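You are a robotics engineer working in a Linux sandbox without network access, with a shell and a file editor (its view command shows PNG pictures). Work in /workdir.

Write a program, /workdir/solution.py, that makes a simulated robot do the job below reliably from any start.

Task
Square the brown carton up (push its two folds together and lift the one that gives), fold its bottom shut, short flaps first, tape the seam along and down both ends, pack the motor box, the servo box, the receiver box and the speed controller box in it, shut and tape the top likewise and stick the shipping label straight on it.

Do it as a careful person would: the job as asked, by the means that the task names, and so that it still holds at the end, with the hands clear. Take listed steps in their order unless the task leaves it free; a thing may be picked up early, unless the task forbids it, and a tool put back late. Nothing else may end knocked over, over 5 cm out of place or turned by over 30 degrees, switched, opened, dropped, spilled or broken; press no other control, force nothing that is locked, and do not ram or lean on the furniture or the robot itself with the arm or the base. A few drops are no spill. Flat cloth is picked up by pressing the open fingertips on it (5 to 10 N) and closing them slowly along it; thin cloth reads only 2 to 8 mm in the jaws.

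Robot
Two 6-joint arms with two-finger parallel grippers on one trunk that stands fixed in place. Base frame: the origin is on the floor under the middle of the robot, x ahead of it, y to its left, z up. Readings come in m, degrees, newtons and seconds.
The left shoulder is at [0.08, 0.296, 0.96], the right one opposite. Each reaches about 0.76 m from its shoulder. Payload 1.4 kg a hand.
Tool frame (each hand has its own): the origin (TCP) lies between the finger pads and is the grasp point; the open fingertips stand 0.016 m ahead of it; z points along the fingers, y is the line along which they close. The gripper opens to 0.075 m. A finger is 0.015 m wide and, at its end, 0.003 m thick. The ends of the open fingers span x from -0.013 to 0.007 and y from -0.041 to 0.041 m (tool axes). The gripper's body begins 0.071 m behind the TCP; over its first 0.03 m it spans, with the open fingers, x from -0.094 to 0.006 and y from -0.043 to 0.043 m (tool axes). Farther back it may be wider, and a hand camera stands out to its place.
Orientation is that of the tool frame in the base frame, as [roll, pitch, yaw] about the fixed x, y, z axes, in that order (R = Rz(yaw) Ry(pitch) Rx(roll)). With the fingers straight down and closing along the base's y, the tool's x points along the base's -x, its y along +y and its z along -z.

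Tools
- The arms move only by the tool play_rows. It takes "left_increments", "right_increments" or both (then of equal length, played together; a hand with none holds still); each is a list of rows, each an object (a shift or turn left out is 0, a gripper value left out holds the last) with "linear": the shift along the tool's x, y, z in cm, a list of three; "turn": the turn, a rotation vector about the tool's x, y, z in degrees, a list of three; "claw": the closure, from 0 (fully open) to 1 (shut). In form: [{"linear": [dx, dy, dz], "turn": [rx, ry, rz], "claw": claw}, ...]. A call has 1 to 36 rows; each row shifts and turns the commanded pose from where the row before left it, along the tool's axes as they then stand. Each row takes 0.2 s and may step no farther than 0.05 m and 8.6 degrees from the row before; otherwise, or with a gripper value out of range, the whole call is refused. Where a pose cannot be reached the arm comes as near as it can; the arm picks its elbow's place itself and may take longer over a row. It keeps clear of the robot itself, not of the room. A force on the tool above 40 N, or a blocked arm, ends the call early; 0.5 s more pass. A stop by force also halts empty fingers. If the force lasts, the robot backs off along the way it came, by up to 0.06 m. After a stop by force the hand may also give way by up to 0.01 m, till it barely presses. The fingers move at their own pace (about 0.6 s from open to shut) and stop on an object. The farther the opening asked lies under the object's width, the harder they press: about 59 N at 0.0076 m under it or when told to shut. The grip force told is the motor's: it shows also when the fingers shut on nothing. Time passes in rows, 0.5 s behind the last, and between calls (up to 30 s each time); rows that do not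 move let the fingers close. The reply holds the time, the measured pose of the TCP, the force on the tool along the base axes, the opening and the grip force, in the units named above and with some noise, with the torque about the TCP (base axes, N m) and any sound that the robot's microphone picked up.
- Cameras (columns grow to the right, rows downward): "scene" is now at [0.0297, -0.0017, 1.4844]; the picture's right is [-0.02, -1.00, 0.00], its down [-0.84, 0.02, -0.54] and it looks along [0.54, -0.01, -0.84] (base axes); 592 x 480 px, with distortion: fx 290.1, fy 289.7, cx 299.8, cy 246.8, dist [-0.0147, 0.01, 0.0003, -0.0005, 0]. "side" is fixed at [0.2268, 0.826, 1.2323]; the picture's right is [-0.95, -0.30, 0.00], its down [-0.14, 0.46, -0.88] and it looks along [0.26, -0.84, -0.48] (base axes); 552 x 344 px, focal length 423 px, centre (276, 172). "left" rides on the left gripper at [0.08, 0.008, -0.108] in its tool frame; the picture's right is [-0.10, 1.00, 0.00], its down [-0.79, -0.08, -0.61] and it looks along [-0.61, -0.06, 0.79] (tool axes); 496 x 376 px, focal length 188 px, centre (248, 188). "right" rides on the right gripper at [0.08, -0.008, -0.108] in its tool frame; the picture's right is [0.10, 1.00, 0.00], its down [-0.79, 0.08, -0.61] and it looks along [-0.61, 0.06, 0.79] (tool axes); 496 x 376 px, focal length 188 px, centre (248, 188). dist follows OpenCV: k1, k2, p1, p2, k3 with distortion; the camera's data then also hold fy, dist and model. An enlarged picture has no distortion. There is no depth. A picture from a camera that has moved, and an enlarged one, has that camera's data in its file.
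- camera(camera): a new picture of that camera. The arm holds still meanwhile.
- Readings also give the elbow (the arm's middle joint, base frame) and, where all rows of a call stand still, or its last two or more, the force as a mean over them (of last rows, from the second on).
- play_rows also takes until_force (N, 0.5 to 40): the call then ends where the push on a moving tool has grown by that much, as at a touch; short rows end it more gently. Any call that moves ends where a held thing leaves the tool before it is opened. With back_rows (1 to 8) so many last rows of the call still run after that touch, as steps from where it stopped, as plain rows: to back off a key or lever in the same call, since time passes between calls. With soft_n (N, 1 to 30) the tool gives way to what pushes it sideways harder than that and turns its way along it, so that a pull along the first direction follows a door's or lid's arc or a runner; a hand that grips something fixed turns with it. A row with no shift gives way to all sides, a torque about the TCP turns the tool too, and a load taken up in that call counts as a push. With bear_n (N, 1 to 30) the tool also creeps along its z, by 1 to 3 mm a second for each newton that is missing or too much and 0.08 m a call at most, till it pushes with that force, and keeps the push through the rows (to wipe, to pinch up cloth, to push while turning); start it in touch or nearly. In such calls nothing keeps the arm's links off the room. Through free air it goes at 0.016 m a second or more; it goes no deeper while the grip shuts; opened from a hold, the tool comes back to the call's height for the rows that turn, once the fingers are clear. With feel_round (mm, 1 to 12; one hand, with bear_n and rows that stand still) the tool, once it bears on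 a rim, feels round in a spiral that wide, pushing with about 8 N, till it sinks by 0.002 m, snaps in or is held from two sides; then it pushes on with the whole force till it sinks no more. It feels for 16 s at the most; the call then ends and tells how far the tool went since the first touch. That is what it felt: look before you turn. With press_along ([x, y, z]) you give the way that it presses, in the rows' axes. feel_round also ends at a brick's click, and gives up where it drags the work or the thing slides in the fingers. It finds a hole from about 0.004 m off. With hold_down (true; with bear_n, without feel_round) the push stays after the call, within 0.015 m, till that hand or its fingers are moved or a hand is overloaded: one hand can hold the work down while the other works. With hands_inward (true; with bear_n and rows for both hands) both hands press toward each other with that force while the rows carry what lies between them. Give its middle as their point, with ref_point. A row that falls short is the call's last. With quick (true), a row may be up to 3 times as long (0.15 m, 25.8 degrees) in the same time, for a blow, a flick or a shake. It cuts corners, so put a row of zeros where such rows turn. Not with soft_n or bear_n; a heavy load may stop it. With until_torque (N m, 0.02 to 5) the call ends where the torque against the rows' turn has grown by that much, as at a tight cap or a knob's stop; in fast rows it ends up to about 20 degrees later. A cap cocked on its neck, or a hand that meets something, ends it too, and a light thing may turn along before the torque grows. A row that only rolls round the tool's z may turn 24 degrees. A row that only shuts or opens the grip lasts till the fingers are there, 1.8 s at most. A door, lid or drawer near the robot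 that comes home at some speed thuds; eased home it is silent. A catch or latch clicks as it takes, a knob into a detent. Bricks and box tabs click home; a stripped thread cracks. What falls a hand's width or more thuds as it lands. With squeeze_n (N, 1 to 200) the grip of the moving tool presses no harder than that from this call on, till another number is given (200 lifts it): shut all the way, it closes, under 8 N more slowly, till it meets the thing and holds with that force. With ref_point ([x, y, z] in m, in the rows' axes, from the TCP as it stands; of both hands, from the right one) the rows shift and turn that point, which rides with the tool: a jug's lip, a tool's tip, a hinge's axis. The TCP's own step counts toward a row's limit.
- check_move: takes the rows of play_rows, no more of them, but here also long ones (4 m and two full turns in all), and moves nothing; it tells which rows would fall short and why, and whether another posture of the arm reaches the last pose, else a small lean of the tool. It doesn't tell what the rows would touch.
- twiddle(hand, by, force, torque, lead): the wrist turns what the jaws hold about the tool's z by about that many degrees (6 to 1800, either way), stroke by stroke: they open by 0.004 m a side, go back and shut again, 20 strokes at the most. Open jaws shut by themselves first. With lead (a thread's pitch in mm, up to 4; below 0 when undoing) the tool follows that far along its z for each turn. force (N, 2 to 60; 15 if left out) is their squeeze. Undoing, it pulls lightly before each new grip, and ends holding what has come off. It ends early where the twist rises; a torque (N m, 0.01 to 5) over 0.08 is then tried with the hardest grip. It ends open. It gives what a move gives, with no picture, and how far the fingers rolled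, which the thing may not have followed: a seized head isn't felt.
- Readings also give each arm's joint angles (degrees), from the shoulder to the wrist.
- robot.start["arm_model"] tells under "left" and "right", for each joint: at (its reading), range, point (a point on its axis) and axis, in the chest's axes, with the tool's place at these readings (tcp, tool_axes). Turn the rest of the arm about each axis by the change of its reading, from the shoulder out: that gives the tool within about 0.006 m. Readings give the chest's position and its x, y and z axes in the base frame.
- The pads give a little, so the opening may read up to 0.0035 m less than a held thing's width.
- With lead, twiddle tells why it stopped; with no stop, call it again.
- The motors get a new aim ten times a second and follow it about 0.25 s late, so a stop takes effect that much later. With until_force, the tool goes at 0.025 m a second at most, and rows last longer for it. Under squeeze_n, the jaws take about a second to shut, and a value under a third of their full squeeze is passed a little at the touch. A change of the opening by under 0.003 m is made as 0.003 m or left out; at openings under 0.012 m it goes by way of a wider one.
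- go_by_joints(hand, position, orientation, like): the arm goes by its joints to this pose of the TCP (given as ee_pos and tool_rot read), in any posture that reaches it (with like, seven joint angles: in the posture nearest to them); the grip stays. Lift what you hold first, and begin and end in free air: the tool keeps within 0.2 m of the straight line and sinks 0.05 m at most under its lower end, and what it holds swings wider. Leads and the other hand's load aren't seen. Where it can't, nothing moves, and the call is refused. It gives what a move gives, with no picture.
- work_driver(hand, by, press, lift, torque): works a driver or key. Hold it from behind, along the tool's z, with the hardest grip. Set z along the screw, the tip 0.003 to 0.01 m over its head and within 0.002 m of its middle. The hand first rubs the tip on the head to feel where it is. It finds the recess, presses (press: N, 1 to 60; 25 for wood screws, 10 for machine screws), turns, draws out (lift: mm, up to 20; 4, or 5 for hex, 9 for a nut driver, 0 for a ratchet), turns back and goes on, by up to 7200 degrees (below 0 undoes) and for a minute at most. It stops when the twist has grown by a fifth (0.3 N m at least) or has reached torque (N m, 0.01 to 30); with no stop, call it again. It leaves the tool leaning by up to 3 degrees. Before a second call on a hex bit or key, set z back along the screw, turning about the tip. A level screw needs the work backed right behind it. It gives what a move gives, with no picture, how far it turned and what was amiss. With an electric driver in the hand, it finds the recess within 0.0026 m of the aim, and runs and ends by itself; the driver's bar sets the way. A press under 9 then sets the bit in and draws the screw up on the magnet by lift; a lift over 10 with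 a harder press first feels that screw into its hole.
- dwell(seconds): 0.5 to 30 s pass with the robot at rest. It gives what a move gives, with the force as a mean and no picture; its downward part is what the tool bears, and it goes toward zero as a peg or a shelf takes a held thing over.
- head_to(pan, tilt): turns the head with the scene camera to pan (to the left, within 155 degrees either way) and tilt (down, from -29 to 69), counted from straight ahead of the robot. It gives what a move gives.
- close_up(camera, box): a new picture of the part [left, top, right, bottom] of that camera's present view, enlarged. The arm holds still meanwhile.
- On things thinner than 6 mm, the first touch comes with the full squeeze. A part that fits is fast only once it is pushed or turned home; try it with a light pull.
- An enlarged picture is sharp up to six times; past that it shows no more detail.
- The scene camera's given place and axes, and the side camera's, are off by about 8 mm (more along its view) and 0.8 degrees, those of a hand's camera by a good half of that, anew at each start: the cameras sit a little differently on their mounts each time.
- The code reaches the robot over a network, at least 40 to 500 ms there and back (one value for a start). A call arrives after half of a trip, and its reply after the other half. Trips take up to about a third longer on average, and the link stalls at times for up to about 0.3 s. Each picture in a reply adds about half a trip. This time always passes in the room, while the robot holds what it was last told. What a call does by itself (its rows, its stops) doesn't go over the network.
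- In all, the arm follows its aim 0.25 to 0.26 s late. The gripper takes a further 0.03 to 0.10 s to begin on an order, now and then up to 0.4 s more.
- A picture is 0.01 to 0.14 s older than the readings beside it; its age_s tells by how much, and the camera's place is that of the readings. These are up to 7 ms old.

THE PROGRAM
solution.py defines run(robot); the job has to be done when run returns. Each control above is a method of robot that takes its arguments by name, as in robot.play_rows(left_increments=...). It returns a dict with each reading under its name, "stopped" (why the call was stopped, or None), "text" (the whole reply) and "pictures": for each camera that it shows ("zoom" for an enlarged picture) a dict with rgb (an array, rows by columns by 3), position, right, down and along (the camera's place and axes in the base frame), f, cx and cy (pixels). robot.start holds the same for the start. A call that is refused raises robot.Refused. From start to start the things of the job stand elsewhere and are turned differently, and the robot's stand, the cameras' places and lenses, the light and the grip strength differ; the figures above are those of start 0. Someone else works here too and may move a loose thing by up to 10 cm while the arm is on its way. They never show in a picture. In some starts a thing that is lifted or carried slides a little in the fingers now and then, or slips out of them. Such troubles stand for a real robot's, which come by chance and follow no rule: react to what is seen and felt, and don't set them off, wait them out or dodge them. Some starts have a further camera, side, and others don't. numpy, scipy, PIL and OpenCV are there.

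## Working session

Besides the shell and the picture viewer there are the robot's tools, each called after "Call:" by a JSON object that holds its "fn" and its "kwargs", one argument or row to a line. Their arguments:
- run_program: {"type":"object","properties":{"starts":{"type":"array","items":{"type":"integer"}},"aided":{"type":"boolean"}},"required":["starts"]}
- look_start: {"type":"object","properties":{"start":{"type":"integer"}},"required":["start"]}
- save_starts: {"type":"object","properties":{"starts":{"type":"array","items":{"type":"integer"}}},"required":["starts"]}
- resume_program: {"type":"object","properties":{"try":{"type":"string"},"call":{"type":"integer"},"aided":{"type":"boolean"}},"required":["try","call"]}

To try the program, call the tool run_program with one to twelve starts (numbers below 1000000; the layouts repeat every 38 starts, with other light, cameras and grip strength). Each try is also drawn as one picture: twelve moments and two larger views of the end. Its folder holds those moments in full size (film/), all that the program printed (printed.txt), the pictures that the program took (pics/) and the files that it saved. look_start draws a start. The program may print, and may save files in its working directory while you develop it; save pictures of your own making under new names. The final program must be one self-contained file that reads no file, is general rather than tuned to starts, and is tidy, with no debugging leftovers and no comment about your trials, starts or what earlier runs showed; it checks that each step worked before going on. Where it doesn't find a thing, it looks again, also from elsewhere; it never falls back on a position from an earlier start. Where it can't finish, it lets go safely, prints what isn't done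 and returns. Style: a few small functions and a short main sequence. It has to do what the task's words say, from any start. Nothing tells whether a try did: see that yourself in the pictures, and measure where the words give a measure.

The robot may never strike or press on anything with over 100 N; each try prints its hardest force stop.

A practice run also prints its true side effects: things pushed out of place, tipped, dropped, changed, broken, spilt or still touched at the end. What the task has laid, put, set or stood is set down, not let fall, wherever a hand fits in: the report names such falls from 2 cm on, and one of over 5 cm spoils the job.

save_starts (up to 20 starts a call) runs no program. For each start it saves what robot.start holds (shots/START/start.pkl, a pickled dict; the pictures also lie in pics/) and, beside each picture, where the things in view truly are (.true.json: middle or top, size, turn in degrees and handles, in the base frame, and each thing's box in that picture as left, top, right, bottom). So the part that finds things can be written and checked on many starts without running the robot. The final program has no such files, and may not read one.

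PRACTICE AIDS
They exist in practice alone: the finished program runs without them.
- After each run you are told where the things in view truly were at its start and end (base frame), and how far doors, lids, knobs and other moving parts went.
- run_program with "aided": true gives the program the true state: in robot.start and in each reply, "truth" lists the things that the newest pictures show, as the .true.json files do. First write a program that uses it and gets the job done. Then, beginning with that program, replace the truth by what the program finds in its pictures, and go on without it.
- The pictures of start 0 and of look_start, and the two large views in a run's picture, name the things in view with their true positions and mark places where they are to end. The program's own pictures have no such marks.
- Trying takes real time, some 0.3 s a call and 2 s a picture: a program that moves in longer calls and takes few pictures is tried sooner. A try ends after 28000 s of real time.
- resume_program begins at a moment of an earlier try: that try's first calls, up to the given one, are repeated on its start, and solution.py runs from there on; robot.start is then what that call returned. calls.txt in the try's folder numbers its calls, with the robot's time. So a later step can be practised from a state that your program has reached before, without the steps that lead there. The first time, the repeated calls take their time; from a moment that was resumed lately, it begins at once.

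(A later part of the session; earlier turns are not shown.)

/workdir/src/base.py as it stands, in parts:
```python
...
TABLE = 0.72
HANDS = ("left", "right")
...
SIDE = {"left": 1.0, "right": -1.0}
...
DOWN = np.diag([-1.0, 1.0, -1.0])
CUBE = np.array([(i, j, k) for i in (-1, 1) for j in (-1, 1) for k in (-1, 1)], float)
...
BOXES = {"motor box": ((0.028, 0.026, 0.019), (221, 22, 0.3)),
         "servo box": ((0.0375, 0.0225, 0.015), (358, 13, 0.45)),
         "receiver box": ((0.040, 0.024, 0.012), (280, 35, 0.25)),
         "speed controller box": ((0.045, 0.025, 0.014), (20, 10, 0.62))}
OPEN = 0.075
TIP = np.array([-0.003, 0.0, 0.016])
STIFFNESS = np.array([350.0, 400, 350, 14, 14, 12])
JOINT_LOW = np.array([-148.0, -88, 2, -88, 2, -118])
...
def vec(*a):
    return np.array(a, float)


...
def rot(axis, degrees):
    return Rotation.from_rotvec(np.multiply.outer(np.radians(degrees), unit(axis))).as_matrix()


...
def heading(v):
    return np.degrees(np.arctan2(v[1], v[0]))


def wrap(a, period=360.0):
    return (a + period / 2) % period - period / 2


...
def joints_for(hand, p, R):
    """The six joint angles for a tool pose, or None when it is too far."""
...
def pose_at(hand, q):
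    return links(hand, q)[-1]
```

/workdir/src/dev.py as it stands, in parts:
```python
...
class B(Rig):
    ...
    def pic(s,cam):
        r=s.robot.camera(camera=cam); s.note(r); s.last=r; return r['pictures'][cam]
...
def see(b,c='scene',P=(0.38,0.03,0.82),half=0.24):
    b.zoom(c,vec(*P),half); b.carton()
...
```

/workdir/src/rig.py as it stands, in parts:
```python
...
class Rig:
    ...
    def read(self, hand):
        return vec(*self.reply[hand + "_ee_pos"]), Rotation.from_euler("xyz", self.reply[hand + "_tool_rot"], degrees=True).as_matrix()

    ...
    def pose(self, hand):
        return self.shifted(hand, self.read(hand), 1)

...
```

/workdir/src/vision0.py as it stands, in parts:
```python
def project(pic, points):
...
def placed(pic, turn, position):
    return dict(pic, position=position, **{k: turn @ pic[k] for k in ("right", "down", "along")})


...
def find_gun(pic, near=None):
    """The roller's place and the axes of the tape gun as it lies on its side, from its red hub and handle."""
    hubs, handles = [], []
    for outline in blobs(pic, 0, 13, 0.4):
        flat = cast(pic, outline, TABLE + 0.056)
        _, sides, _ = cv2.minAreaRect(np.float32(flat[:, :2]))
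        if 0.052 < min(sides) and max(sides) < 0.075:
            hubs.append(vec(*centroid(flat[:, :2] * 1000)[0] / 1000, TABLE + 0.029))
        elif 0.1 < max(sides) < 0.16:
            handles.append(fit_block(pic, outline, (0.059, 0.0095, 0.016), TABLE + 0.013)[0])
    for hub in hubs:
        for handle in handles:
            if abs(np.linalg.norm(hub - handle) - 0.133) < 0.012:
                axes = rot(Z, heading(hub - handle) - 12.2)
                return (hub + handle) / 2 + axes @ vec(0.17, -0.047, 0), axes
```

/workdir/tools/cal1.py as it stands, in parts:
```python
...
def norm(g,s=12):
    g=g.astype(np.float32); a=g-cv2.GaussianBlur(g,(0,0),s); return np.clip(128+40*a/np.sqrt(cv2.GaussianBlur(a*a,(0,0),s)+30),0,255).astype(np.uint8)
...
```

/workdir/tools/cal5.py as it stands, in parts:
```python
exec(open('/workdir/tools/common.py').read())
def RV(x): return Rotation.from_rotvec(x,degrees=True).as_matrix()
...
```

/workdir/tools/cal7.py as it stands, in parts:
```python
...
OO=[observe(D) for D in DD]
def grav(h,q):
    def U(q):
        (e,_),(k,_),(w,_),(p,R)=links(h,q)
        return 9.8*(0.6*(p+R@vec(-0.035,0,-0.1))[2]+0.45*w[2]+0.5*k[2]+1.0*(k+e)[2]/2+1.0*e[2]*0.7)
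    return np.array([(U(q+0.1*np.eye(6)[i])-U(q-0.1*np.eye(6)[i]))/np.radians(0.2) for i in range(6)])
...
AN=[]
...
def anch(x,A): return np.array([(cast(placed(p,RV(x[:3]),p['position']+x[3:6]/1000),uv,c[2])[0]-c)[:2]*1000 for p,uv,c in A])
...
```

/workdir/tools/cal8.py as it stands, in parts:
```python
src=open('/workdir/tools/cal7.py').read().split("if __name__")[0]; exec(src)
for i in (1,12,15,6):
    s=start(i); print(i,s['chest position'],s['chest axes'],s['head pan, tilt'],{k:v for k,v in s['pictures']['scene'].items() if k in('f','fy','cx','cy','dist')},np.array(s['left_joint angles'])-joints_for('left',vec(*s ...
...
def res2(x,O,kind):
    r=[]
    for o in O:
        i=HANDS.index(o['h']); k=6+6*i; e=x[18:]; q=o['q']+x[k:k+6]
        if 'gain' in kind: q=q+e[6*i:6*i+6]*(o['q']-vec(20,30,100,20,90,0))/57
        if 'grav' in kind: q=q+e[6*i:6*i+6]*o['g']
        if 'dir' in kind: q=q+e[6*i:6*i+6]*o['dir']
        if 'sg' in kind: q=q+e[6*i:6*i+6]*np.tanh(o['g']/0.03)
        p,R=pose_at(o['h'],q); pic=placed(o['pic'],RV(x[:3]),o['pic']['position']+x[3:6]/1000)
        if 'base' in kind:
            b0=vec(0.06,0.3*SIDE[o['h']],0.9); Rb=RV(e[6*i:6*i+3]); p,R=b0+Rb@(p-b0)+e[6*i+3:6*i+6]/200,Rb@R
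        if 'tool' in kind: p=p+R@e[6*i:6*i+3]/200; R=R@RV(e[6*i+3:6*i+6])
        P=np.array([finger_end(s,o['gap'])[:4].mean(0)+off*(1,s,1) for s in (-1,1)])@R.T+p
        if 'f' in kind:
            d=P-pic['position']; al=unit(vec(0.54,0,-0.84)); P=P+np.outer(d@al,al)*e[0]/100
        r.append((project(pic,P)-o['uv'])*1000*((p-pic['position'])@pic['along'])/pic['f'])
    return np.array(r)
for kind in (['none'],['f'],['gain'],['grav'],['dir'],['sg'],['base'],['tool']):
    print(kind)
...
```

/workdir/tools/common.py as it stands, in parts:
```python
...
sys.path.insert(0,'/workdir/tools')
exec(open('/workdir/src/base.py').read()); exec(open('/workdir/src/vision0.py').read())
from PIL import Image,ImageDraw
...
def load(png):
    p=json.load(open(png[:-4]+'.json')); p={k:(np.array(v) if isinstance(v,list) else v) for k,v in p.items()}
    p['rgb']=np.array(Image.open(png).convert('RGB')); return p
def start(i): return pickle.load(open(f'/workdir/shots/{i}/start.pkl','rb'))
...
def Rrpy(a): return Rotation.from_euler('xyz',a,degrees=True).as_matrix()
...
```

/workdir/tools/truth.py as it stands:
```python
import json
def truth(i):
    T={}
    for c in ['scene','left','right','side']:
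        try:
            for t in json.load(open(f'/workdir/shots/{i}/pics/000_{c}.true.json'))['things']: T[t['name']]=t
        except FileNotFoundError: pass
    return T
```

```bash
cd /workdir && sed -i '1s/.*/exec(open("\/workdir\/tools\/cal7.py").read().rsplit("if __name__",1)[0])/' tools/cal8.py && time python3 tools/cal8.py
```

```text
Traceback (most recent call last):
  File "/workdir/tools/cal8.py", line 3, in <module>
    s=start(i); print(i,s['chest position'],s['chest axes'],s['head pan, tilt'],{k:v for k,v in s['pictures']['scene'].items() if k in('f','fy','cx','cy','dist')},np.array(s['left_joint angles'])-joints_for('left',vec(*s['left_ee_pos']),Rrpy(s['left_tool_rot'])))
                                                                                                                                                                   ~~~~~~~~~~~~~~~~~~~~~~~~~~~~~~~~^~~~~~~~~~~~~~~~~~~~~~~~~~~~~~~~~~~~~~~~~~~~~~~~~~~~~~~~~~~~~~~~~~~
ValueError: operands could not be broadcast together with shapes (7,) (6,) 

real	0m3.124s
user	0m3.194s
sys	0m0.125s
```

```bash
cd /workdir && sed -i "s/np.array(s\['left_joint angles'\])-joints_for/np.array(s['left_joint angles']),joints_for/" tools/cal8.py && time python3 tools/cal8.py
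```

```text
1 [-0.0, -0.0001, 0.96] [[1.0, -0.0002, 0.0], [0.0002, 1.0, 0.0], [0.0, 0.0, 1.0]] [0.2, 63.5] {'f': 242.2, 'cx': 299.8, 'cy': 246.8, 'fy': 241.9, 'dist': array([-0.0147,  0.01  ,  0.0003, -0.0005,  0.    ])} [-33.3   4.4   0.   98.   77.3  90.5 -33.1] [-33.2642   4.4573  97.9833  77.3159  90.5574 -33.0659]
12 [-0.0, -0.0, 0.9599] [[1.0, -0.0002, 0.0], [0.0002, 1.0, 0.0], [0.0, 0.0, 1.0]] [17.6, 58.9] {'f': 273.6, 'cx': 299.8, 'cy': 246.8, 'fy': 273.2, 'dist': array([-0.0147,  0.01  ,  0.0003, -0.0005,  0.    ])} [  5.5  -0.7   0.  103.5  77.2  90.1   5.3] [  5.4735  -0.7554 103.4715  77.1936  90.1088   5.2735]
15 [0.0, -0.0001, 0.9601] [[1.0, -0.0002, 0.0], [0.0002, 1.0, 0.0], [0.0, 0.0, 1.0]] [-4.3, 54.0] {'f': 295.6, 'cx': 299.8, 'cy': 246.8, 'fy': 295.2, 'dist': array([-0.0147,  0.01  ,  0.0003, -0.0005,  0.    ])} [21.4 21.6  0.  88.8 69.5 90.2 21.3] [21.3911 21.6153 88.8294 69.4984 90.1295 21.2911]
6 [-0.0, -0.0, 0.9601] [[1.0, -0.0002, 0.0], [0.0002, 1.0, 0.0], [0.0, 0.0, 1.0]] [-4.4, 63.1] {'f': 256.0, 'cx': 299.8, 'cy': 246.8, 'fy': 255.7, 'dist': array([-0.0147,  0.01  ,  0.0003, -0.0005,  0.    ])} [32.7 18.6  0.  83.9 77.3 89.8 32.5] [32.6747 18.5626 83.9015 77.2904 89.8006 32.4749]
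['none']
   [ 0.4  0.4 -0.3  6.2  2.2  7.4] [0. 0. 0. 0. 0. 0. 0. 0. 0. 0. 0. 0.] 1.29 1.24
   [-0.1  1.6  1.7 16.9  2.6 19.1] [0. 0. 0. 0. 0. 0. 0. 0. 0. 0. 0. 0.] 1.1 0.81
   [-0.5  0.4  0.4  8.8  4.8 -1.2] [0. 0. 0. 0. 0. 0. 0. 0. 0. 0. 0. 0.] 0.82 0.77
   [-0.7  0.9  0.6  1.4 11.5  5.1] [0. 0. 0. 0. 0. 0. 0. 0. 0. 0. 0. 0.] 1.03 0.82
['f']
   [ 0.3  0.4 -0.5 12.1  2.9 -0.3] [1.7 0.  0.  0.  0.  0.  0.  0.  0.  0.  0.  0. ] 1.18 1.17
   [-0.1  1.4  1.9 -6.9  3.2 55.4] [-5.7  0.   0.   0.   0.   0.   0.   0.   0.   0.   0.   0. ] 1.13 1.12
   [-0.4  0.4  0.5  6.   3.7  2.7] [-0.8  0.   0.   0.   0.   0.   0.   0.   0.   0.   0.   0. ] 0.81 0.79
   [ -0.5   1.    0.9 -10.6   8.1  23.2] [-3.5  0.   0.   0.   0.   0.   0.   0.   0.   0.   0.   0. ] 0.94 0.8
['gain']
   [ 0.3  0.3 -0.3  5.1  5.1  9.8] [ 0.6  0.3 -0.4 -0.4  0.2  0.3 -0.  -0.3 -0.6 -0.9  0.8  0. ] 1.05 0.98
   [-0.3  0.2  0.7  1.5  1.2 10.1] [-0.4 -1.6 -1.3 -1.6  0.2 -0.2  1.8 -0.8 -1.8 -1.6  0.2  0.4] 1.15 1.12
   [-0.4  0.3  0.3  8.9  3.  -2.5] [-0.  -0.3 -0.2 -0.4  0.4 -0.1  0.1 -0.3 -0.1 -0.2 -0.  -0.2] 0.77 0.79
   [-0.6  0.8 -0.1  2.9  5.4  0.5] [-0.8 -1.3 -0.3 -0.5  0.5 -0.6  0.7  0.2 -0.1 -0.  -0.2 -0.1] 0.87 0.76
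['grav']
   [ 0.4  0.5 -0.2  8.5  3.3  8.4] [ 0.  -0.1  0.1 -0.7 -1.1  0.6 -0.  -0.  -0.2 -0.9  4.1  0.3] 1.04 1.06
   [ 0.   1.   0.8 10.3  3.3 19.3] [-0.  -0.2 -0.  -1.4  2.2 -0.  -0.  -0.2  0.2 -0.3 -5.2  0.1] 1.23 1.03
   [-0.4  0.3  0.3  8.7  3.7 -3. ] [ 0.   0.  -0.1 -0.3  1.9  0.4  0.   0.  -0.1 -0.2 -0.8  0.2] 0.74 0.74
   [-0.3  0.7  0.3  0.4  4.6  1.7] [-0.   0.1 -0.2  0.2  3.4  0.1  0.  -0.1  0.1  0.3 -3.5 -0.1] 0.99 0.81
['dir']
   [ 0.4  0.2 -0.4  4.1  1.5  4.7] [-0.  -0.1 -0.1 -0.1 -0.1  0.1 -0.1 -0.  -0.1 -0.2 -0.2 -0.2] 1.23 1.26
   [0.1 0.1 1.5 1.9 0.9 2.7] [-0.1 -0.3 -0.1 -0.3  0.  -0.3 -0.1 -0.5 -0.1 -0.2 -0.  -0.3] 1.57 0.88
   [-0.5  0.5  0.4  9.6  5.3 -0.8] [-0.  -0.1 -0.   0.1 -0.  -0.3 -0.1  0.1 -0.   0.  -0.2 -0.2] 0.75 0.78
   [-0.7  1.   0.7  2.5 11.2  4.5] [ 0.  -0.  -0.1  0.   0.  -0.4 -0.1 -0.  -0.1  0.2 -0.5 -0.2] 0.91 0.81
['sg']
   [ 0.3  0.3 -0.2  6.7  3.8  5.9] [ 0.  -0.2 -0.3 -0.3 -0.3  0.5 -0.   0.   0.4 -0.5  0.8 -0.2] 1.14 1.05
   [ 0.   1.3  1.4 14.   2.7 18.7] [-0.  -0.6  0.2 -0.4  0.  -0.1  0.  -0.4 -0.4 -0.2 -0.8  1. ] 1.06 0.81
   [-0.4  0.4  0.3  8.7  3.1 -1.4] [-0.  -0.3  0.2 -0.1  0.3  0.3  0.  -0.1 -0.2 -0.1 -0.3  0.2] 0.78 0.75
   [-0.6  0.7  0.  -1.8 10.4  5.5] [ 0.  -0.2  0.3 -0.2  0.5  0.1  0.  -0.2 -0.6  0.3 -1.1  0.3] 1.17 1.02
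['base']
   [-0.  -0.   0.2  0.8  5.4  2.9] [-0.  -0.8  0.2 -1.1 -0.3 -0.6 -0.6 -1.2  0.1  1.3 -0.4 -0.3] 0.93 0.98
   [ 0.  -0.3 -0.1 -1.8  0.4  5.8] [ 0.4 -1.   0.   2.7  0.  -2.6 -0.4 -1.6  0.1 -2.1 -0.7 -1.6] 0.83 0.64
   [-0.2  0.   0.4  2.6  0.  -0.2] [ 0.4 -0.9 -0.4 -0.6 -0.5  0.9 -0.1 -0.2 -0.1 -0.8  0.1  0.3] 0.73 0.72
   [-0.   0.3 -0.5 -0.8 -0.4  0.1] [ 0.7 -0.6  0.1  1.9 -1.4 -0.4  0.1 -0.4  0.  -1.8 -0.4  0.1] 0.66 0.67
['tool']
   [ 0.4  0.2 -0.3  5.4  2.7  6.1] [ 0.   0.  -0.1 -0.1  0.   1.4  0.3  0.6  0.2  0.1 -0.   1.1] 1.13 1.0
   [-0.3  0.9  1.2  7.3  3.8 19.2] [ 0.1 -0.1  0.1  0.2 -0.  -0.   0.   0.5 -0.8 -0.1 -0.   1.3] 1.41 0.65
   [-0.4  0.5  0.4 10.   3.7 -0.3] [-0.1  0.   0.1  0.1 -0.   0.8 -0.2  0.   0.  -0.  -0.   0.6] 0.77 0.75
   [-0.7  0.9  0.2  0.9  9.7  5.9] [-0.1  0.1  0.4 -0.  -0.   0.7 -0.5 -0.2 -0.3 -0.3 -0.  -0.1] 1.13 0.85
real	0m41.610s
user	0m41.720s
sys	0m0.120s
```

```bash
cd /workdir && python3 - <<'E'
s=open('tools/cal8.py').read()
s=s[:s.index('for i in (1,12')]+s[s.index('off=vec'):s.index("for kind in")]
s=s.replace("k=6+6*i; e=x[18:];","k=6+6*i; e=x[24:];").replace("        if 'base' in kind:","        p=p+x[18+3*i:21+3*i]/1000\n        if 'base' in kind:").replace("+e[6*i+3:6*i+6]/200,Rb@R",",Rb@R")
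s+='''
def solve(f,n):
    x=np.zeros(n)
    for it in range(4):
        r=f(x); J=np.column_stack([(f(x+0.01*d)-r)/0.01 for d in np.eye(n)]); dx=np.zeros(n)
        for k in range(10):
            w=1/np.sqrt(1+((r+J@dx)/2)**2*(k>0)); dx=-np.linalg.solve(J.T@(J*w[:,None]),J.T@(w*r))
        x=x+dx
    return x
if __name__=='__main__':
  for kind in (['none'],['base'],['gain'],['grav'],['dir'],['sg'],['tool']):
    print(kind)
    for O,A in zip(OO,AN):
        x=solve(lambda x:np.r_[res2(x,O,kind).ravel()/0.6,x[:18]/PRI,x[18:24]/10,x[24:]/2,anch(x,A).ravel()],36); r=res2(x,O,kind)
        print('  ',x[:6].round(1),x[6:18].round(1),x[18:24].round(0),x[24:].round(1) if kind!=['none'] else '',r.std().round(2),np.diff(r,axis=1).std().round(2))
'''
open('tools/cal8.py','w').write(s)
E
time python3 tools/cal8.py | tr -s ' '
```

```text
['none']
 [ 0.4 1. 0. 13.6 2.6 17.3] [-0.3 0.8 0.2 -1.3 -0.9 -2.3 0.1 0.5 0.3 1.1 0.4 3.1] [-3. -0. 12. 8. -1. 9.] 0.93 0.94
 [ 0.2 1.1 -0.1 12.1 1.9 27.2] [ 0.1 0.7 -0. 2.9 -0.3 0.4 0.2 0.5 0.1 -2.7 0.3 3.8] [ 13. 4. 6. -12. -1. 10.] 0.88 0.73
 [-0.4 0.6 0.3 11.5 4.1 2.7] [ 0.9 0.9 -0.1 -1.4 1.7 -1.2 -0.4 0.3 0. -0.9 0.3 1.2] [-0. -1. 6. -2. 2. 5.] 0.74 0.73
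 [-0.4 1. -0.5 8. 4.6 2.6] [-0.1 0.9 -0.2 2.3 0.9 -1.2 0.1 0.8 -0. -2.4 0.1 -0.2] [11. -5. -3. -7. -1. 4.] 0.67 0.68
['base']
 [-0.1 -0. 0.2 0.9 5.4 2.6] [-0.3 0.5 0.3 -1.3 -0.9 -2.3 0.2 0.5 0.4 1.2 0.4 3.1] [-6. -2. -4. 7. -2. -2.] [-0.1 -0.8 0.3 0. 0. 0. -0.6 -1.2 0.2 0. 0. 0. ] 0.92 0.97
 [ 0.3 -0.2 -0.2 -3.9 -0.3 14.9] [ 0.1 0.3 0.1 2.9 -0.3 0.4 0. 0.5 0.1 -2.7 0.3 3.8] [ 11. 2. -3. -14. -1. -1.] [ 0.6 -1. -0.1 0. 0. 0. -0.2 -1.5 0. 0. 0. 0. ] 0.82 0.65
 [-0.1 0. 0.4 3. -0. -0.1] [ 0.4 1. -0.1 -1.3 1.7 -1.2 -0.2 -0.1 0.1 -1. 0.2 1.2] [-3. -2. 5. -4. 1. 2.] [ 0.4 -0.9 -0.4 0. 0. 0. -0.1 -0.2 -0.2 0. 0. 0. ] 0.72 0.72
 [-0. 0.3 -0.5 -0.9 -0.5 0.1] [-0.1 0.7 -0.2 2.3 0.9 -1.2 0. 0.5 0. -2.4 0.1 -0.2] [10. -7. -2. -9. -2. 0.] [ 0.7 -0.6 0.1 0. 0. 0. 0.1 -0.5 0. 0. 0. 0. ] 0.66 0.66
['gain']
 [ 0.4 1. -0. 13.1 2.6 17.6] [-0.6 -0.7 1. -1. -0.6 -2.3 -0.2 -0.5 1.7 0.6 0.4 3.1] [-4. -3. 9. 11. 2. 8.] [ 0.4 0.7 -0.6 -0.9 0.1 -0.2 0.6 0.1 -0.4 -0.3 -0.1 -0.1] 0.77 0.9
 [ 0.1 0.8 -0.1 7.9 2.3 24.7] [-0.2 -1.1 1.4 2.7 0.1 0.4 -0.1 -1.2 1.6 -3.1 0.9 3.7] [ 13. 0. 2. -12. 2. 6.] [ 0.6 0. -1. -1.2 0.1 -0. 0.7 -0.2 -1. -1. 0.5 0.5] 0.64 0.78
 [-0.4 0.7 0.3 11.8 3.6 3.8] [ 0.5 -0.6 0.8 -1.2 2. -1.3 -0.8 -1. 1.5 -1.2 0.3 1.2] [-1. -5. 4. 0. 6. 3.] [ 0.4 0.6 -0.6 -0.8 0.2 -0.3 0.6 0.6 -0.5 -0.5 -0.2 -0.3] 0.55 0.55
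 [-0.5 1. -0.4 7.9 4.9 2.4] [-0.1 0.3 0.2 2.3 1.1 -1.4 -0.2 -0.7 1.2 -2.5 0.3 -0.3] [10. -6. -2. -7. 3. 1.] [ 0.1 -0.3 -0.6 -0.6 0.1 -0.5 0.5 0.4 -0.7 -0.8 0.1 -0.4] 0.54 0.52
['grav']
 [ 0.4 1. -0. 13.7 2.1 17.5] [-0.5 -1.7 0.3 -1.1 -0.6 -2.3 -0. -0.7 0.5 1. 0.4 3.1] [-6. -3. 9. 7. 0. 9.] [-0. -0.2 0. -1.2 0.2 0.6 0. -0.1 -0. -0.4 -0.5 -0.2] 0.78 0.86
 [ 0.2 1. -0.1 11.1 1.4 26.4] [ 0. -0.5 -0.1 2.9 0. 0.3 0. -0.3 -0.4 -2.9 0.7 3.6] [ 11. 2. 4. -15. 0. 10.] [ 0. -0.1 0. -0.8 0.6 0.8 0. -0.1 -0.1 -0.5 1. 2.1] 0.79 0.72
 [-0.4 0.6 0.3 10.6 3.7 2.3] [ 0.6 -1. -0.5 -1.3 2.3 -1.4 -0.5 -1.2 0.2 -1.1 0.2 1.2] [-4. -3. 4. -4. 3. 4.] [ 0. -0.1 -0. -1. 1.6 -0.1 -0. -0.1 -0. -0.7 -0.9 -0.4] 0.56 0.55
 [-0.4 1. -0.5 7.4 4.8 2.1] [-0.2 0.2 -0.4 2.3 1.1 -1.3 -0.1 -1.3 -0.2 -2.4 0.4 -0.3] [ 10. -6. -4. -11. 1. 2.] [-0. -0. -0. -0.2 0.6 -0.6 0. -0.1 -0. -0.8 0.7 -0.1] 0.56 0.55
['dir']
 [ 0.4 1.2 -0. 15.8 3.1 18.9] [-0.4 1.1 0.2 -1.5 -0.9 -2.1 0.1 0.6 0.4 1.2 0.3 3.1] [-3. -1. 15. 8. -1. 12.] [-0.1 -0. -0. -0.2 0.1 -0.2 -0.1 0. -0.1 -0. -0.3 -0.3] 0.76 0.91
 [ 0.2 1.4 -0.2 15.7 1.4 29.3] [-0. 1.2 -0. 2.8 -0.5 0.3 0.1 0.7 0.1 -2.7 0.3 3.9] [ 13. 2. 10. -11. -1. 13.] [-0.1 -0.1 -0. 0. -0.1 -0.2 -0.1 0. -0. -0. -0. -0.4] 0.72 0.73
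 [-0.4 0.8 0.3 14.2 3.1 4.2] [ 0.8 1.3 -0.1 -1.6 1.7 -1.3 -0.4 0.5 -0.1 -0.9 0.3 1.5] [ 0. -2. 9. -2. 2. 6.] [-0. -0.1 -0. -0.1 0.1 -0.4 -0.1 0.1 -0. -0.1 0. -0.4] 0.6 0.75
 [-0.5 1.1 -0.5 9.3 4.9 3. ] [-0.1 0.9 -0.1 2.2 0.9 -1.2 0.1 0.9 0. -2.5 0.1 -0.1] [11. -6. -2. -7. -0. 5.] [-0. -0.1 -0.1 0. 0.1 -0.5 -0. -0. -0.1 -0. 0. -0.5] 0.57 0.68
['sg']
 [ 0.4 1. 0. 13.8 2.3 17.1] [-0.4 0.5 0.2 -1.7 -1. -2.2 0. 0.4 0.2 0.7 0.3 3.2] [-3. -1. 13. 8. -1. 11.] [-0. -0.5 -0.1 -0.4 -0.2 0.2 0. -0.4 -0.2 -0.3 -0.2 -0. ] 0.85 0.91
 [ 0.2 1. -0.1 10.3 1.8 26.7] [ 0.2 0.3 0.1 2.5 -0.2 0.5 0.2 0.1 0.1 -3.1 0.5 3.7] [ 13. 4. 5. -13. -2. 7.] [-0. -0.3 -0.1 -0.2 -0.1 0.8 0. -0. -0.1 -0.1 -0. 1.7] 0.78 0.56
 [-0.4 0.7 0.3 11.7 3.5 2.8] [ 0.8 0.5 -0.1 -1.4 1.9 -1.3 -0.5 0.3 0.2 -1.3 -0. 1.3] [-1. -1. 6. -2. 2. 7.] [ 0. -0.5 0.1 -0.2 0.1 -0. -0. -0.3 -0.1 -0.2 -0.4 -0.2] 0.69 0.71
 [-0.4 1. -0.5 8.2 4.7 2.3] [-0.2 0.5 -0.1 2.2 0.9 -1.3 0.1 0.5 -0. -2.5 0.1 -0.2] [11. -6. -1. -8. -0. 5.] [-0. -0.5 0.1 -0.2 -0.1 -0.3 0. -0.5 0.1 -0.2 -0. -0.1] 0.64 0.63
['tool']
 [ 0.4 1. 0. 13.3 2.1 17.3] [-0.3 0.8 0.2 -1.2 -0.9 -1.3 0.1 0.5 0.4 1.1 0.4 1.6] [-3. -1. 11. 8. -2. 9.] [-0.1 0.1 -0. 0. 0. 1.3 -0. 0.2 0. -0.1 -0. 1.5] 0.92 0.93
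 [ 0.2 1. -0.1 9.9 1.9 25.7] [ 0.1 0.6 -0. 3. -0.2 0. 0.1 0.4 -0.1 -2.7 0.3 1.6] [ 13. 3. 4. -13. -1. 9.] [-0.1 -0.1 -0. 0.2 -0. 0. -0. 0.5 0.1 -0. -0. 1.5] 0.82 0.66
 [-0.3 0.7 0.3 11.5 2.9 3.4] [ 0.8 0.9 -0.2 -1.2 1.8 -0.8 -0.3 0.2 0.2 -1.1 0.3 0.7] [-1. -2. 6. -1. 1. 4.] [-0. -0. -0. 0.1 -0. 0.8 -0.1 0. -0. -0.1 -0. 0.7] 0.71 0.71
 [-0.4 0.9 -0.5 6.8 4.6 1.9] [-0.1 0.8 -0.3 2.3 0.8 -0.7 0.1 0.7 -0.1 -2.4 0.1 -0.2] [11. -5. -4. -8. -1. 3.] [-0. 0. 0.1 -0.1 -0. 0.7 -0. 0.1 0.1 -0.1 0. -0.2] 0.65 0.63
real	0m15.431s
user	0m15.500s
sys	0m0.131s
```

```bash
cd /workdir && cat > tools/cal9.py <<'E'
exec(open("/workdir/tools/cal8.py").read().rsplit("if __name__",1)[0])
def res3(x,O,off,extra):
    r=[]; Rc=RV(x[:3])
    for o in O:
        i=HANDS.index(o['h']); p,R=pose_at(o['h'],o['q']+x[6+6*i:12+6*i]+extra(o)); p=p+x[18+3*i:21+3*i]/1000; pic=placed(o['pic'],Rc,o['pic']['position']+x[3:6]/1000)
        P=np.array([vec(0.0015,s*(o['gap']/2+0.001),0.016)+off*(1,s,1) for s in (-1,1)])@R.T+p
        r.append((project(pic,P)-o['uv'])*1000*((p-pic['position'])@pic['along'])/pic['f'])
    return np.array(r)
def gfit(feat,nf,sig):
    N=len(OO); v=np.zeros(3+nf); Xs=[np.zeros(24) for _ in OO]
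    def f(i,v,x): return np.r_[res3(x,OO[i],v[:3]/1000,lambda o:feat(v[3:],o)).ravel()/0.5,x[:18]/PRI,x[18:24]/10,anch(x,AN[i]).ravel()]
    for it in range(3):
        J=[];r=[]
        for i in range(N):
            r0=f(i,v,Xs[i]); Jv=np.column_stack([(f(i,v+0.01*d,Xs[i])-r0)/0.01 for d in np.eye(3+nf)]); Jx=np.column_stack([(f(i,v,Xs[i]+0.01*d)-r0)/0.01 for d in np.eye(24)])
            J.append(np.hstack([Jv]+[Jx*(k==i) for k in range(N)])); r.append(r0)
        J.append(np.eye(3+nf,3+nf+24*N)/sig); r.append(v/sig); J=np.vstack(J); r=np.concatenate(r); dx=np.zeros(J.shape[1])
        for k in range(10):
            w=1/np.sqrt(1+((r+J@dx)/2)**2*(k>0)); dx=-np.linalg.solve(J.T@(J*w[:,None]),J.T@(w*r))
        v=v+dx[:3+nf]; Xs=[x+dx[3+nf+24*i:][:24] for i,x in enumerate(Xs)]
    print('off',v[:3].round(2),'w',v[3:].round(3),'sd',np.sqrt(np.diag(np.linalg.inv(J.T@J)))[:3+nf].round(2))
    for run,O,x in zip(runs,OO,Xs):
        e=res3(x,O,v[:3]/1000,lambda o:feat(v[3:],o)); s=start(int(run.split('start')[1])); E=[]
        for i,h in enumerate(HANDS):
            for q in (joints_for(h,vec(*s[h+'_ee_pos']),Rrpy(s[h+'_tool_rot'])),joints_for(h,vec(0.42,0.2*SIDE[h],0.78),DOWN)):
                o=dict(g=grav(h,q),dir=0*q,q=q); E.append((1000*(pose_at(h,q+x[6+6*i:12+6*i]+feat(v[3:],o))[0]-pose_at(h,q)[0])+x[18+3*i:21+3*i]).round(0))
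        print('  ',x[:6].round(1),x[6:18].round(1),x[18:].round(0),e.std().round(2),*E)
    return v,Xs
if __name__=='__main__':
    gfit(lambda w,o:w*o['g'],6,3)
    gfit(lambda w,o:w[:6]*o['g']+w[6:12]*o['dir'],12,3)
    gfit(lambda w,o:w[:6]*o['g']+w[6:12]*o['dir']+w[12:]*np.tanh(o['g']/0.05),18,3)
E
time python3 tools/cal9.py | tr -s ' '
```

```text
off [-1.03 0.39 -1.71] w [ 0. -0.106 0.001 -0.714 0.062 1.83 ] sd [0.11 0.06 0.23 3. 0.01 0.02 0.11 0.3 1.67]
 [ 0.4 1.1 -0. 14.1 2.6 17.8] [-0.4 -0.7 0.3 -1.4 -0.8 -2.3 -0. -1.1 0.5 1. 0.5 3. ] [-5. -1. 10. 6. -0. 8.] 0.82 [-1. 3. 9.] [-1. 0. 7.] [0. 4. 9.] [-0. -1. 7.]
 [ 0.2 1.2 -0.2 12.8 1.6 28. ] [ 0. -0.8 0.1 2.7 -0.2 0.3 0. -1. 0.2 -2.8 0.5 3.8] [ 11. 3. 5. -13. 0. 10.] 0.78 [-0. 3. 8.] [-1. 5. 6.] [-3. -2. 9.] [-3. 4. 7.]
 [-0.4 0.7 0.3 11.6 4.1 2.9] [ 0.7 -0.7 0. -1.5 1.9 -1.3 -0.5 -1.2 0.1 -1.1 0.4 1.1] [-2. -2. 4. -4. 3. 3.] 0.61 [ 4. -2. 2.] [ 3. -2. 1.] [-3. -1. 5.] [1. 1. 3.]
 [-0.5 1.1 -0.5 8.3 5.2 2.6] [-0.2 -0.8 -0.1 2.2 1. -1.4 -0. -0.8 0.1 -2.5 0.2 -0.3] [10. -6. -5. -9. 1. 2.] 0.58 [ 5. 3. -4.] [ 2. 1. -5.] [ 1. 4. -1.] [ 0. 2. -2.]
off [-0.99 0.42 -1.26] w [ 0. -0.118 0.032 -0.834 -1.536 6.924 -0.029 -0.105 -0.056 -0.003 0.161 -0.393] sd [0.13 0.06 0.26 3. 0.02 0.02 0.16 0.48 1.88 0.01 0.03 0.01 0.03 0.05 0.07]
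 [ 0.4 1.2 -0. 15.8 3. 19.4] [-0.5 -0.6 0.7 -1.8 -1.1 -2.3 -0.2 -1. 1. 0.6 0.1 3.1] [-4. -1. 13. 8. 1. 10.] 0.76 [1. 2. 9.] [-1. 0. 7.] [2. 5. 9.] [-0. -0. 7.]
 [ 0.2 1.4 -0.2 15.1 1.5 29.3] [-0.1 -0.7 0.6 2.3 -0.6 0.4 -0.1 -0.9 0.7 -3.3 0.1 3.9] [ 12. 2. 8. -12. 0. 12.] 0.68 [1. 2. 9.] [-1. 4. 6.] [-1. -1. 8.] [-3. 5. 6.]
 [-0.4 0.8 0.3 13.5 3.9 3.7] [ 0.7 -0.6 0.5 -2. 1.5 -1.2 -0.6 -1.1 0.6 -1.5 0. 1.2] [-0. -2. 6. -3. 3. 5.] 0.55 [ 6. -3. 1.] [ 4. -2. -0.] [-1. -0. 4.] [1. 1. 2.]
 [-0.5 1.2 -0.5 9.9 5.2 3.4] [-0.4 -0.7 0.4 1.7 0.6 -1.4 -0.1 -0.7 0.6 -3. -0.2 -0.2] [11. -7. -3. -8. 1. 4.] 0.52 [ 6. 2. -4.] [ 2. 1. -5.] [ 2. 4. -1.] [ 1. 2. -3.]
off [-0.44 0.39 -1.23] w [ 0. -0.094 -0.043 -0.719 -1.315 0.039 -0.029 -0.118 -0.019 0.136 0.224 -0.354 0. 0.23 -0.181 -0.374 -0.127 0.488] sd [0.19 0.06 0.26 3. 0.02 0.03 0.17 0.67 2.99 0.01 0.03 0.01 0.04 0.06 0.07 3. 0.77 0.72 0.07 0.13 0.23]
 [ 0.4 1.1 -0. 15.2 2.7 17.9] [-0.6 0.1 0.1 -2.2 -1.1 -2.3 -0.3 -0.2 0.4 0.2 0.1 3. ] [-5. -2. 14. 6. 1. 11.] 0.73 [2. 3. 8.] [ 0. -1. 6.] [3. 4. 8.] [ 2. -0. 6.]
 [ 0.2 1.3 -0.2 14.5 1.4 28. ] [-0.3 0.1 -0.1 1.9 -0.6 0.3 -0.2 -0.1 0.1 -3.6 0.1 3.8] [ 11. 1. 9. -13. 1. 13.] 0.65 [3. 1. 8.] [0. 4. 4.] [ 0. -2. 8.] [-1. 5. 5.]
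 [-0.4 0.7 0.3 12.7 3.8 2.8] [ 0.5 0.2 -0.1 -2.3 1.5 -1.3 -0.7 -0.3 -0. -1.9 0. 1.2] [-2. -3. 8. -4. 4. 7.] 0.54 [ 8. -4. 1.] [ 5. -3. -1.] [ 0. -2. 4.] [3. 1. 2.]
 [-0.5 1.1 -0.5 9.1 5.1 2.4] [-0.5 0.1 -0.2 1.3 0.6 -1.4 -0.3 0.1 -0. -3.4 -0.2 -0.2] [ 9. -8. -2. -9. 1. 5.] 0.5 [ 8. 0. -5.] [ 3. 0. -6.] [ 4. 5. -2.] [ 2. 2. -3.]
real	0m7.408s
user	0m8.418s
sys	0m0.172s
```

```bash
cd /workdir && mkdir -p old && cp -r src old/src1 && cat > src/see.py <<'E'


def project(pic, points):
    d = np.atleast_2d(points) - pic["position"]
    return np.stack([d @ pic["right"], d @ pic["down"]], axis=-1) * pic["f"] / np.maximum(d @ pic["along"], 1e-3)[..., None] + (pic["cx"], pic["cy"])


def cast(pic, pixels, height, normal=Z):
    """Where the rays through pixels meet a plane."""
    uv = (np.atleast_2d(pixels) - (pic["cx"], pic["cy"])) / pic["f"]
    rays = pic["along"] + uv[:, :1] * pic["right"] + uv[:, 1:] * pic["down"]
    return pic["position"] + rays * ((height - pic["position"] @ normal) / (rays @ normal))[:, None]


def pixel_size(pic, place):
    return (place - pic["position"]) @ pic["along"] / pic["f"]


def placed(pic, turn, position):
    return dict(pic, position=position, **{k: turn @ pic[k] for k in ("right", "down", "along")})


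def colours(rgb):
    """Hue in degrees, saturation and brightness."""
    return np.moveaxis(cv2.cvtColor(cv2.GaussianBlur(rgb.astype(np.float32) / 255, (0, 0), 0.7), cv2.COLOR_RGB2HSV), -1, 0)


def cleaned(mask, close, cut):
    mask = cv2.morphologyEx(mask.astype(np.uint8), cv2.MORPH_CLOSE, cv2.getStructuringElement(cv2.MORPH_ELLIPSE, (int(close) | 1,) * 2))
    return cv2.morphologyEx(mask, cv2.MORPH_OPEN, cv2.getStructuringElement(cv2.MORPH_ELLIPSE, (int(cut) | 1,) * 2))


def outlines(mask, least=100):
    """Convex outlines of a mask's patches, the largest first."""
    found = sorted(cv2.findContours(mask, cv2.RETR_EXTERNAL, cv2.CHAIN_APPROX_SIMPLE)[0], key=cv2.contourArea, reverse=True)
    return [cv2.convexHull(c)[:, 0] + 0.5 for c in found[:8] if cv2.contourArea(c) > least]


def patches(pic, hue, spread, least):
    h, s, v = colours(pic["rgb"])
    return outlines(cleaned(cleaned((np.abs(wrap(h - hue)) < spread) & (s > least) & (v > 0.1), 1, 3), 5, 3))


def fit_outline(pic, outline, shape, height):
    """Place and yaw of a convex thing (its corners) at a known height that has this outline, and the misfit in metres."""
    ways = rot(Z, np.arange(0, 360, 7.5))[:, :2, 0].T
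    reach = (outline @ ways).max(axis=0)
    middle = cast(pic, (outline.min(axis=0) + outline.max(axis=0)) / 2, height)[0]

    def misfit(x):
        seen = project(pic, middle + vec(x[0], x[1], 0) / 1000 + shape @ rot(Z, x[2]).T)
        return ((seen @ ways).max(axis=0) - reach) * pixel_size(pic, middle) * 1000
    yaw = min(range(1, 180, 10), key=lambda t: np.abs(misfit((0, 0, t))).sum())
    fit = least_squares(misfit, vec(0, 0, yaw), loss="soft_l1")
    return middle + vec(*fit.x[:2], 0) / 1000, fit.x[2], np.sqrt(np.mean(fit.fun ** 2)) / 1000


def spot_table(pic):
    """The table's front, right and left edges, and the block that the instruction card takes up."""
    xs, ys = np.arange(0.14, 0.95, 0.004), np.arange(-0.7, 0.85, 0.004)
    uv = project(pic, np.stack(np.meshgrid(xs, ys, TABLE, indexing="ij"), axis=-1)[:, :, 0]).astype(np.float32) - 0.5
    h, s, v = colours(cv2.remap(pic["rgb"], uv, None, cv2.INTER_LINEAR))
    wood = (np.abs(h - 38) < 18) & (s > 0.22)
    light = np.median(v[wood & (v > 0.3)])
    wood = cleaned(wood & (v > 0.55 * light), 3, 9)
    front = np.median(xs[wood[:, np.abs(ys - 0.1) < 0.4].argmax(axis=0)])
    rows = wood[(xs > front + 0.02) & (xs < front + 0.25)]
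    right, left = np.percentile(ys[rows.argmax(axis=1)], 40), np.percentile(ys[::-1][rows[:, ::-1].argmax(axis=1)], 60)
    paper = cleaned((s < 0.2) & (v > 0.75 * light) & (xs > front + 0.3)[:, None] & (ys > right), 3, 5)
    for outline in outlines(paper, 1500)[:1]:
        hull = np.column_stack([xs[0] + 0.004 * outline[:, 1], ys[0] + 0.004 * outline[:, 0], 0 * outline[:, 0]])
        hull = hull[np.argsort(hull[:, 1])]
        yaw = min(np.arange(-25, 26.0), key=lambda t: -(hull - hull.mean(axis=0)).dot(rot(Z, t)[:, 0]).min())
        axes = rot(Z, yaw)
        local = hull @ axes
        foot = local[local[:, 0] < local[:, 0].min() + 0.03]
        middle = axes @ vec(foot[:, 0].min() + 0.075, (foot[:, 1].min() + foot[:, 1].max()) / 2, TABLE + 0.115)
        return (front, right, left), (middle, axes, vec(0.08, np.ptp(foot[:, 1]) / 2 + 0.01, 0.115))


def spot_box(pic, name, floor=TABLE):
    """A box as a block, its x axis along the longer level side, whichever face it lies on."""
    half, colour = BOXES[name]
    found = []
    for outline in patches(pic, *colour)[:4]:
        for order, doubt in (((0, 1, 2), 0), ((0, 2, 1), 0.0006), ((1, 2, 0), 0.0006)):
            sizes = vec(*half)[list(order)]
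            middle, yaw, misfit = fit_outline(pic, outline, CUBE * sizes, floor + sizes[2])
            found.append((misfit + doubt, (middle, rot(Z, yaw), sizes)))
    misfit, block = min(found, key=lambda f: f[0], default=(1, None))
    return block if misfit < 0.003 else None


def spot_label(pic, height=FEEDER_TOP):
    """The label's middle and its axes, x along its length and away from the robot."""
    _, s, v = colours(pic["rgb"])
    pale = s < 0.2
    size = pixel_size(pic, cast(pic, vec(*v.shape[::-1]) / 2, height)[0])
    for outline in outlines(cleaned(pale & (v > 0.6 * np.percentile(v[pale], 99.5)), 0.004 / size, 1)):
        mask = cv2.fillConvexPoly(np.zeros(v.shape, np.uint8), np.int32(outline), 1) & (pale & (v > 0.6 * np.percentile(v[pale], 99.5)))
        for core in outlines(cleaned(cleaned(mask, 0.005 / size, 1), 1, 0.012 / size))[:1]:
            middle, yaw, misfit = fit_outline(pic, core, CUBE * LABEL, height)
            if misfit < 0.003:
                return middle, rot(Z, wrap(yaw, 180))


def spot_gun(pic):
    """The roller's place and the axes of the tape gun as it lies on its side, from its red hub and handle."""
    red = patches(pic, 0, 13, 0.4)
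    hubs = [fit_outline(pic, outline, HUB, TABLE + 0.056) for outline in red]
    handles = [fit_outline(pic, outline, CUBE * HANDLE, TABLE + 0.029) for outline in red]
    for hub, _, hub_misfit in hubs:
        for handle, _, handle_misfit in handles:
            if hub_misfit < 0.003 and handle_misfit < 0.006 and abs(np.linalg.norm((hub - handle)[:2]) - 0.133) < 0.012:
                axes = rot(Z, heading(hub - handle) - 12.2)
                return vec(*hub[:2], TABLE + 0.029) - axes @ HUB_PLACE, axes


def spot_fingertips(pic, pose, gap, reach):
    """The pixels of the two fingertips, dark against the table, within this many millimetres of where the pose has them."""
    rgb = cv2.GaussianBlur(pic["rgb"], (0, 0), 0.8).astype(np.float32)
    dark = np.clip((200 - 3 * rgb.max(axis=2) + 2 * rgb.min(axis=2)) / 80, 0, 1)
    mm = 0.001 / pixel_size(pic, pose[0])
    r, n, slack = int(20 * mm), int(reach * mm), int(2.5 * mm)
    tips, scores = [], []
    for side in (-1, 1):
        uv = project(pic, pose[0] + ((FINGER + gap / 2 * Y) * (1, side, 1)) @ pose[1].T)
        tip = uv[:4].mean(axis=0)
        shape = cv2.fillConvexPoly(np.zeros((2 * r + 1,) * 2, np.uint8), cv2.convexHull(np.int32(16 * (uv - tip + r))), 255, cv2.LINE_AA, 4)
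        near = np.exp(-(np.hypot(*np.mgrid[-r:r + 1, -r:r + 1]) / 0.7 / np.linalg.norm(uv[4:].mean(axis=0) - tip)) ** 4)
        rim = np.float32((shape - cv2.GaussianBlur(np.float32(shape), (0, 0), 1.5 * mm)) * near)
        rim /= np.where(rim > 0, rim[rim > 0].sum(), -rim[rim < 0].sum())
        scores.append(cv2.matchTemplate(cv2.getRectSubPix(dark, (2 * (r + n) + 1,) * 2, tuple(tip - 0.5)), rim, cv2.TM_CCORR))
        tips.append(tip)
    grid = np.stack(np.meshgrid(*[np.arange(-n, n + 1)] * 2), axis=-1)
    both = grid.reshape(-1, 2)[sum(cv2.dilate(score, np.ones((2 * slack + 1,) * 2)) for score in scores).argmax()]
    scores = [score * (np.abs(grid - both).max(axis=-1) <= slack) for score in scores]
    if min(score.max() for score in scores) > 0.45:
        return np.array([tip + np.average(grid, (0, 1), np.maximum(score - 0.93 * score.max(), 0)) for tip, score in zip(tips, scores)])
E
python3 - <<'E'
s=open('/workdir/src/base.py').read()
s=s.replace('''OPEN = 0.075
TIP = np.array([-0.003, 0.0, 0.016])
''','''LABEL = np.array([0.057, 0.038, 0.0])
FEEDER_TOP = 0.795
# the tape gun, in axes at its roller: x from the handle to the roller, y toward the roll
HUB = np.array([(0.031 * np.cos(t), 0.031 * np.sin(t), 0) for t in np.arange(0, 6.28, 0.1)])
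HUB_PLACE = np.array([-0.105, 0.061, 0.0])
HANDLE = np.array([0.059, 0.0095, 0.016])
OPEN = 0.075
TIP = np.array([0.0005, 0.0, 0.0155])
FINGER = np.array([(x, y, z) for xs, thick, z in (((-0.0048, 0.0058), 0.0021, 0.015), ((-0.0267, 0.006), 0.0066, -0.01))
                   for x in xs for y in (0.0004, 0.0004 + thick)])
''')
open('/workdir/src/base.py','w').write(s)
s=open('/workdir/tools/common.py').read().replace("src/vision0.py","src/see.py")
open('/workdir/tools/common.py','w').write(s)
E
cat > tools/v1.py <<'E'
exec(open('/workdir/tools/common.py').read())
def loadrun(run,f='cal.pkl'):
    D=pickle.load(open(run+'/'+f,'rb'))
    for d in D:
        for k in ('position','right','down','along'): d['pic'][k]=np.array(d['pic'][k])
    return D
if __name__=='__main__':
  for run in sorted(glob.glob('runs/072_*')):
    D=loadrun(run); T={t['name']:t for d in D[:5] for t in d['truth']}
    print(run,spot_table(D[0]['pic'])[0],spot_table(D[0]['pic'])[1][0],heading(spot_table(D[0]['pic'])[1][1][:,0]),spot_table(D[0]['pic'])[1][2],[(T[k]['centre'],T[k]['yaw'],T[k]['size']) for k in T if 'leaflet' in k])
    l=spot_label(D[1]['pic']); g=spot_gun(D[1]['pic']); t=T['shipping label']; print('  label',l and (l[0]-t['centre'],heading(l[1][:,0])-t['yaw']-90))
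    t=T['red tape gun']; print('  gun',g and (g[0]-g[1]@vec(0.1415,-0.0505,0)-t['centre'],heading(g[1][:,0])-t['yaw']))
    for n in BOXES:
        b=spot_box(D[3]['pic'],n); print('  ',n,b and ((b[0]-T[n]['centre']),wrap(heading(b[1][:,0])-T[n]['yaw'],180).round(1),b[2]))
  for i in range(38):
    r=spot_table(start(i)['pictures']['scene']); t=truth(i).get('carton leaflet'); print(i,r and (np.round(r[0],3),r[1][0],round(heading(r[1][1][:,0])),r[1][2][1].round(3)),t and (t['centre'],t['yaw']+90))
E
python3 tools/v1.py 2>&1 | sed 's/np.float64//g; s/array//g'
```

```text
runs/072_start1 ((0.3440000000000002), (-0.48399999999999976), (0.7400000000000013)) [0.8664 0.03   0.835 ] -2.0 [0.08   0.2203 0.115 ] []
  label None
Traceback (most recent call last):
  File "/workdir/tools/v1.py", line 12, in <module>
    t=T['red tape gun']; print('  gun',g and (g[0]-g[1]@vec(0.1415,-0.0505,0)-t['centre'],heading(g[1][:,0])-t['yaw']))
      ~^^^^^^^^^^^^^^^^
KeyError: 'red tape gun'
```

```bash
cd /workdir && cat > tools/v2.py <<'E'
exec(open('/workdir/tools/v1.py').read().rsplit("if __name__",1)[0])
ims=[]
for run in sorted(glob.glob('runs/072_*')):
    D=loadrun(run); print(run,[(d['tag'],[t['name'] for t in d['truth'] if not t['name'].startswith('brown') and 'box' not in t['name']]) for d in D[:5]])
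    pic=D[1]['pic']; h,s,v=colours(pic['rgb']); pale=s<0.2; m=pale&(v>0.6*np.percentile(v[pale],99.5)); im=pic['rgb'].copy(); im[m]=(0,255,255)
    for o in patches(pic,0,13,0.4): cv2.polylines(im,[np.int32(o)],True,(0,255,0))
    ims.append(im); print(im.shape)
Image.fromarray(np.vstack([np.hstack([cv2.resize(i,(592,480)) for i in ims[k:k+2]]) for k in (0,2)])).save('v/b.png')
E
python3 tools/v2.py
```

```text
runs/072_start1 [('all', ['shipping label']), ('L', ['shipping label']), ('M', ['shipping label']), ('R', ['shipping label']), ('card', ['shipping label'])]
(483, 592, 3)
runs/072_start12 [('all', ['shipping label', 'hexacopter third motor']), ('L', ['shipping label', 'hexacopter third motor']), ('M', ['shipping label', 'hexacopter third motor']), ('R', ['shipping label', 'hexacopter third motor']), ('card', ['shipping label', 'hexacopter third motor'])]
(483, 592, 3)
runs/072_start15 [('all', ['shipping label', 'hexacopter third motor']), ('L', ['shipping label', 'hexacopter third motor']), ('M', ['shipping label', 'hexacopter third motor']), ('R', ['shipping label', 'hexacopter third motor']), ('card', ['shipping label', 'hexacopter third motor'])]
(483, 592, 3)
runs/072_start6 [('all', ['shipping label', 'hexacopter third motor', 'red tape gun']), ('L', ['shipping label', 'hexacopter third motor', 'red tape gun']), ('M', ['shipping label', 'hexacopter third motor', 'red tape gun']), ('R', ['shipping label', 'hexacopter third motor', 'red tape gun']), ('card', ['shipping label', 'hexacopter third motor', 'red tape gun'])]
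(483, 592, 3)
```

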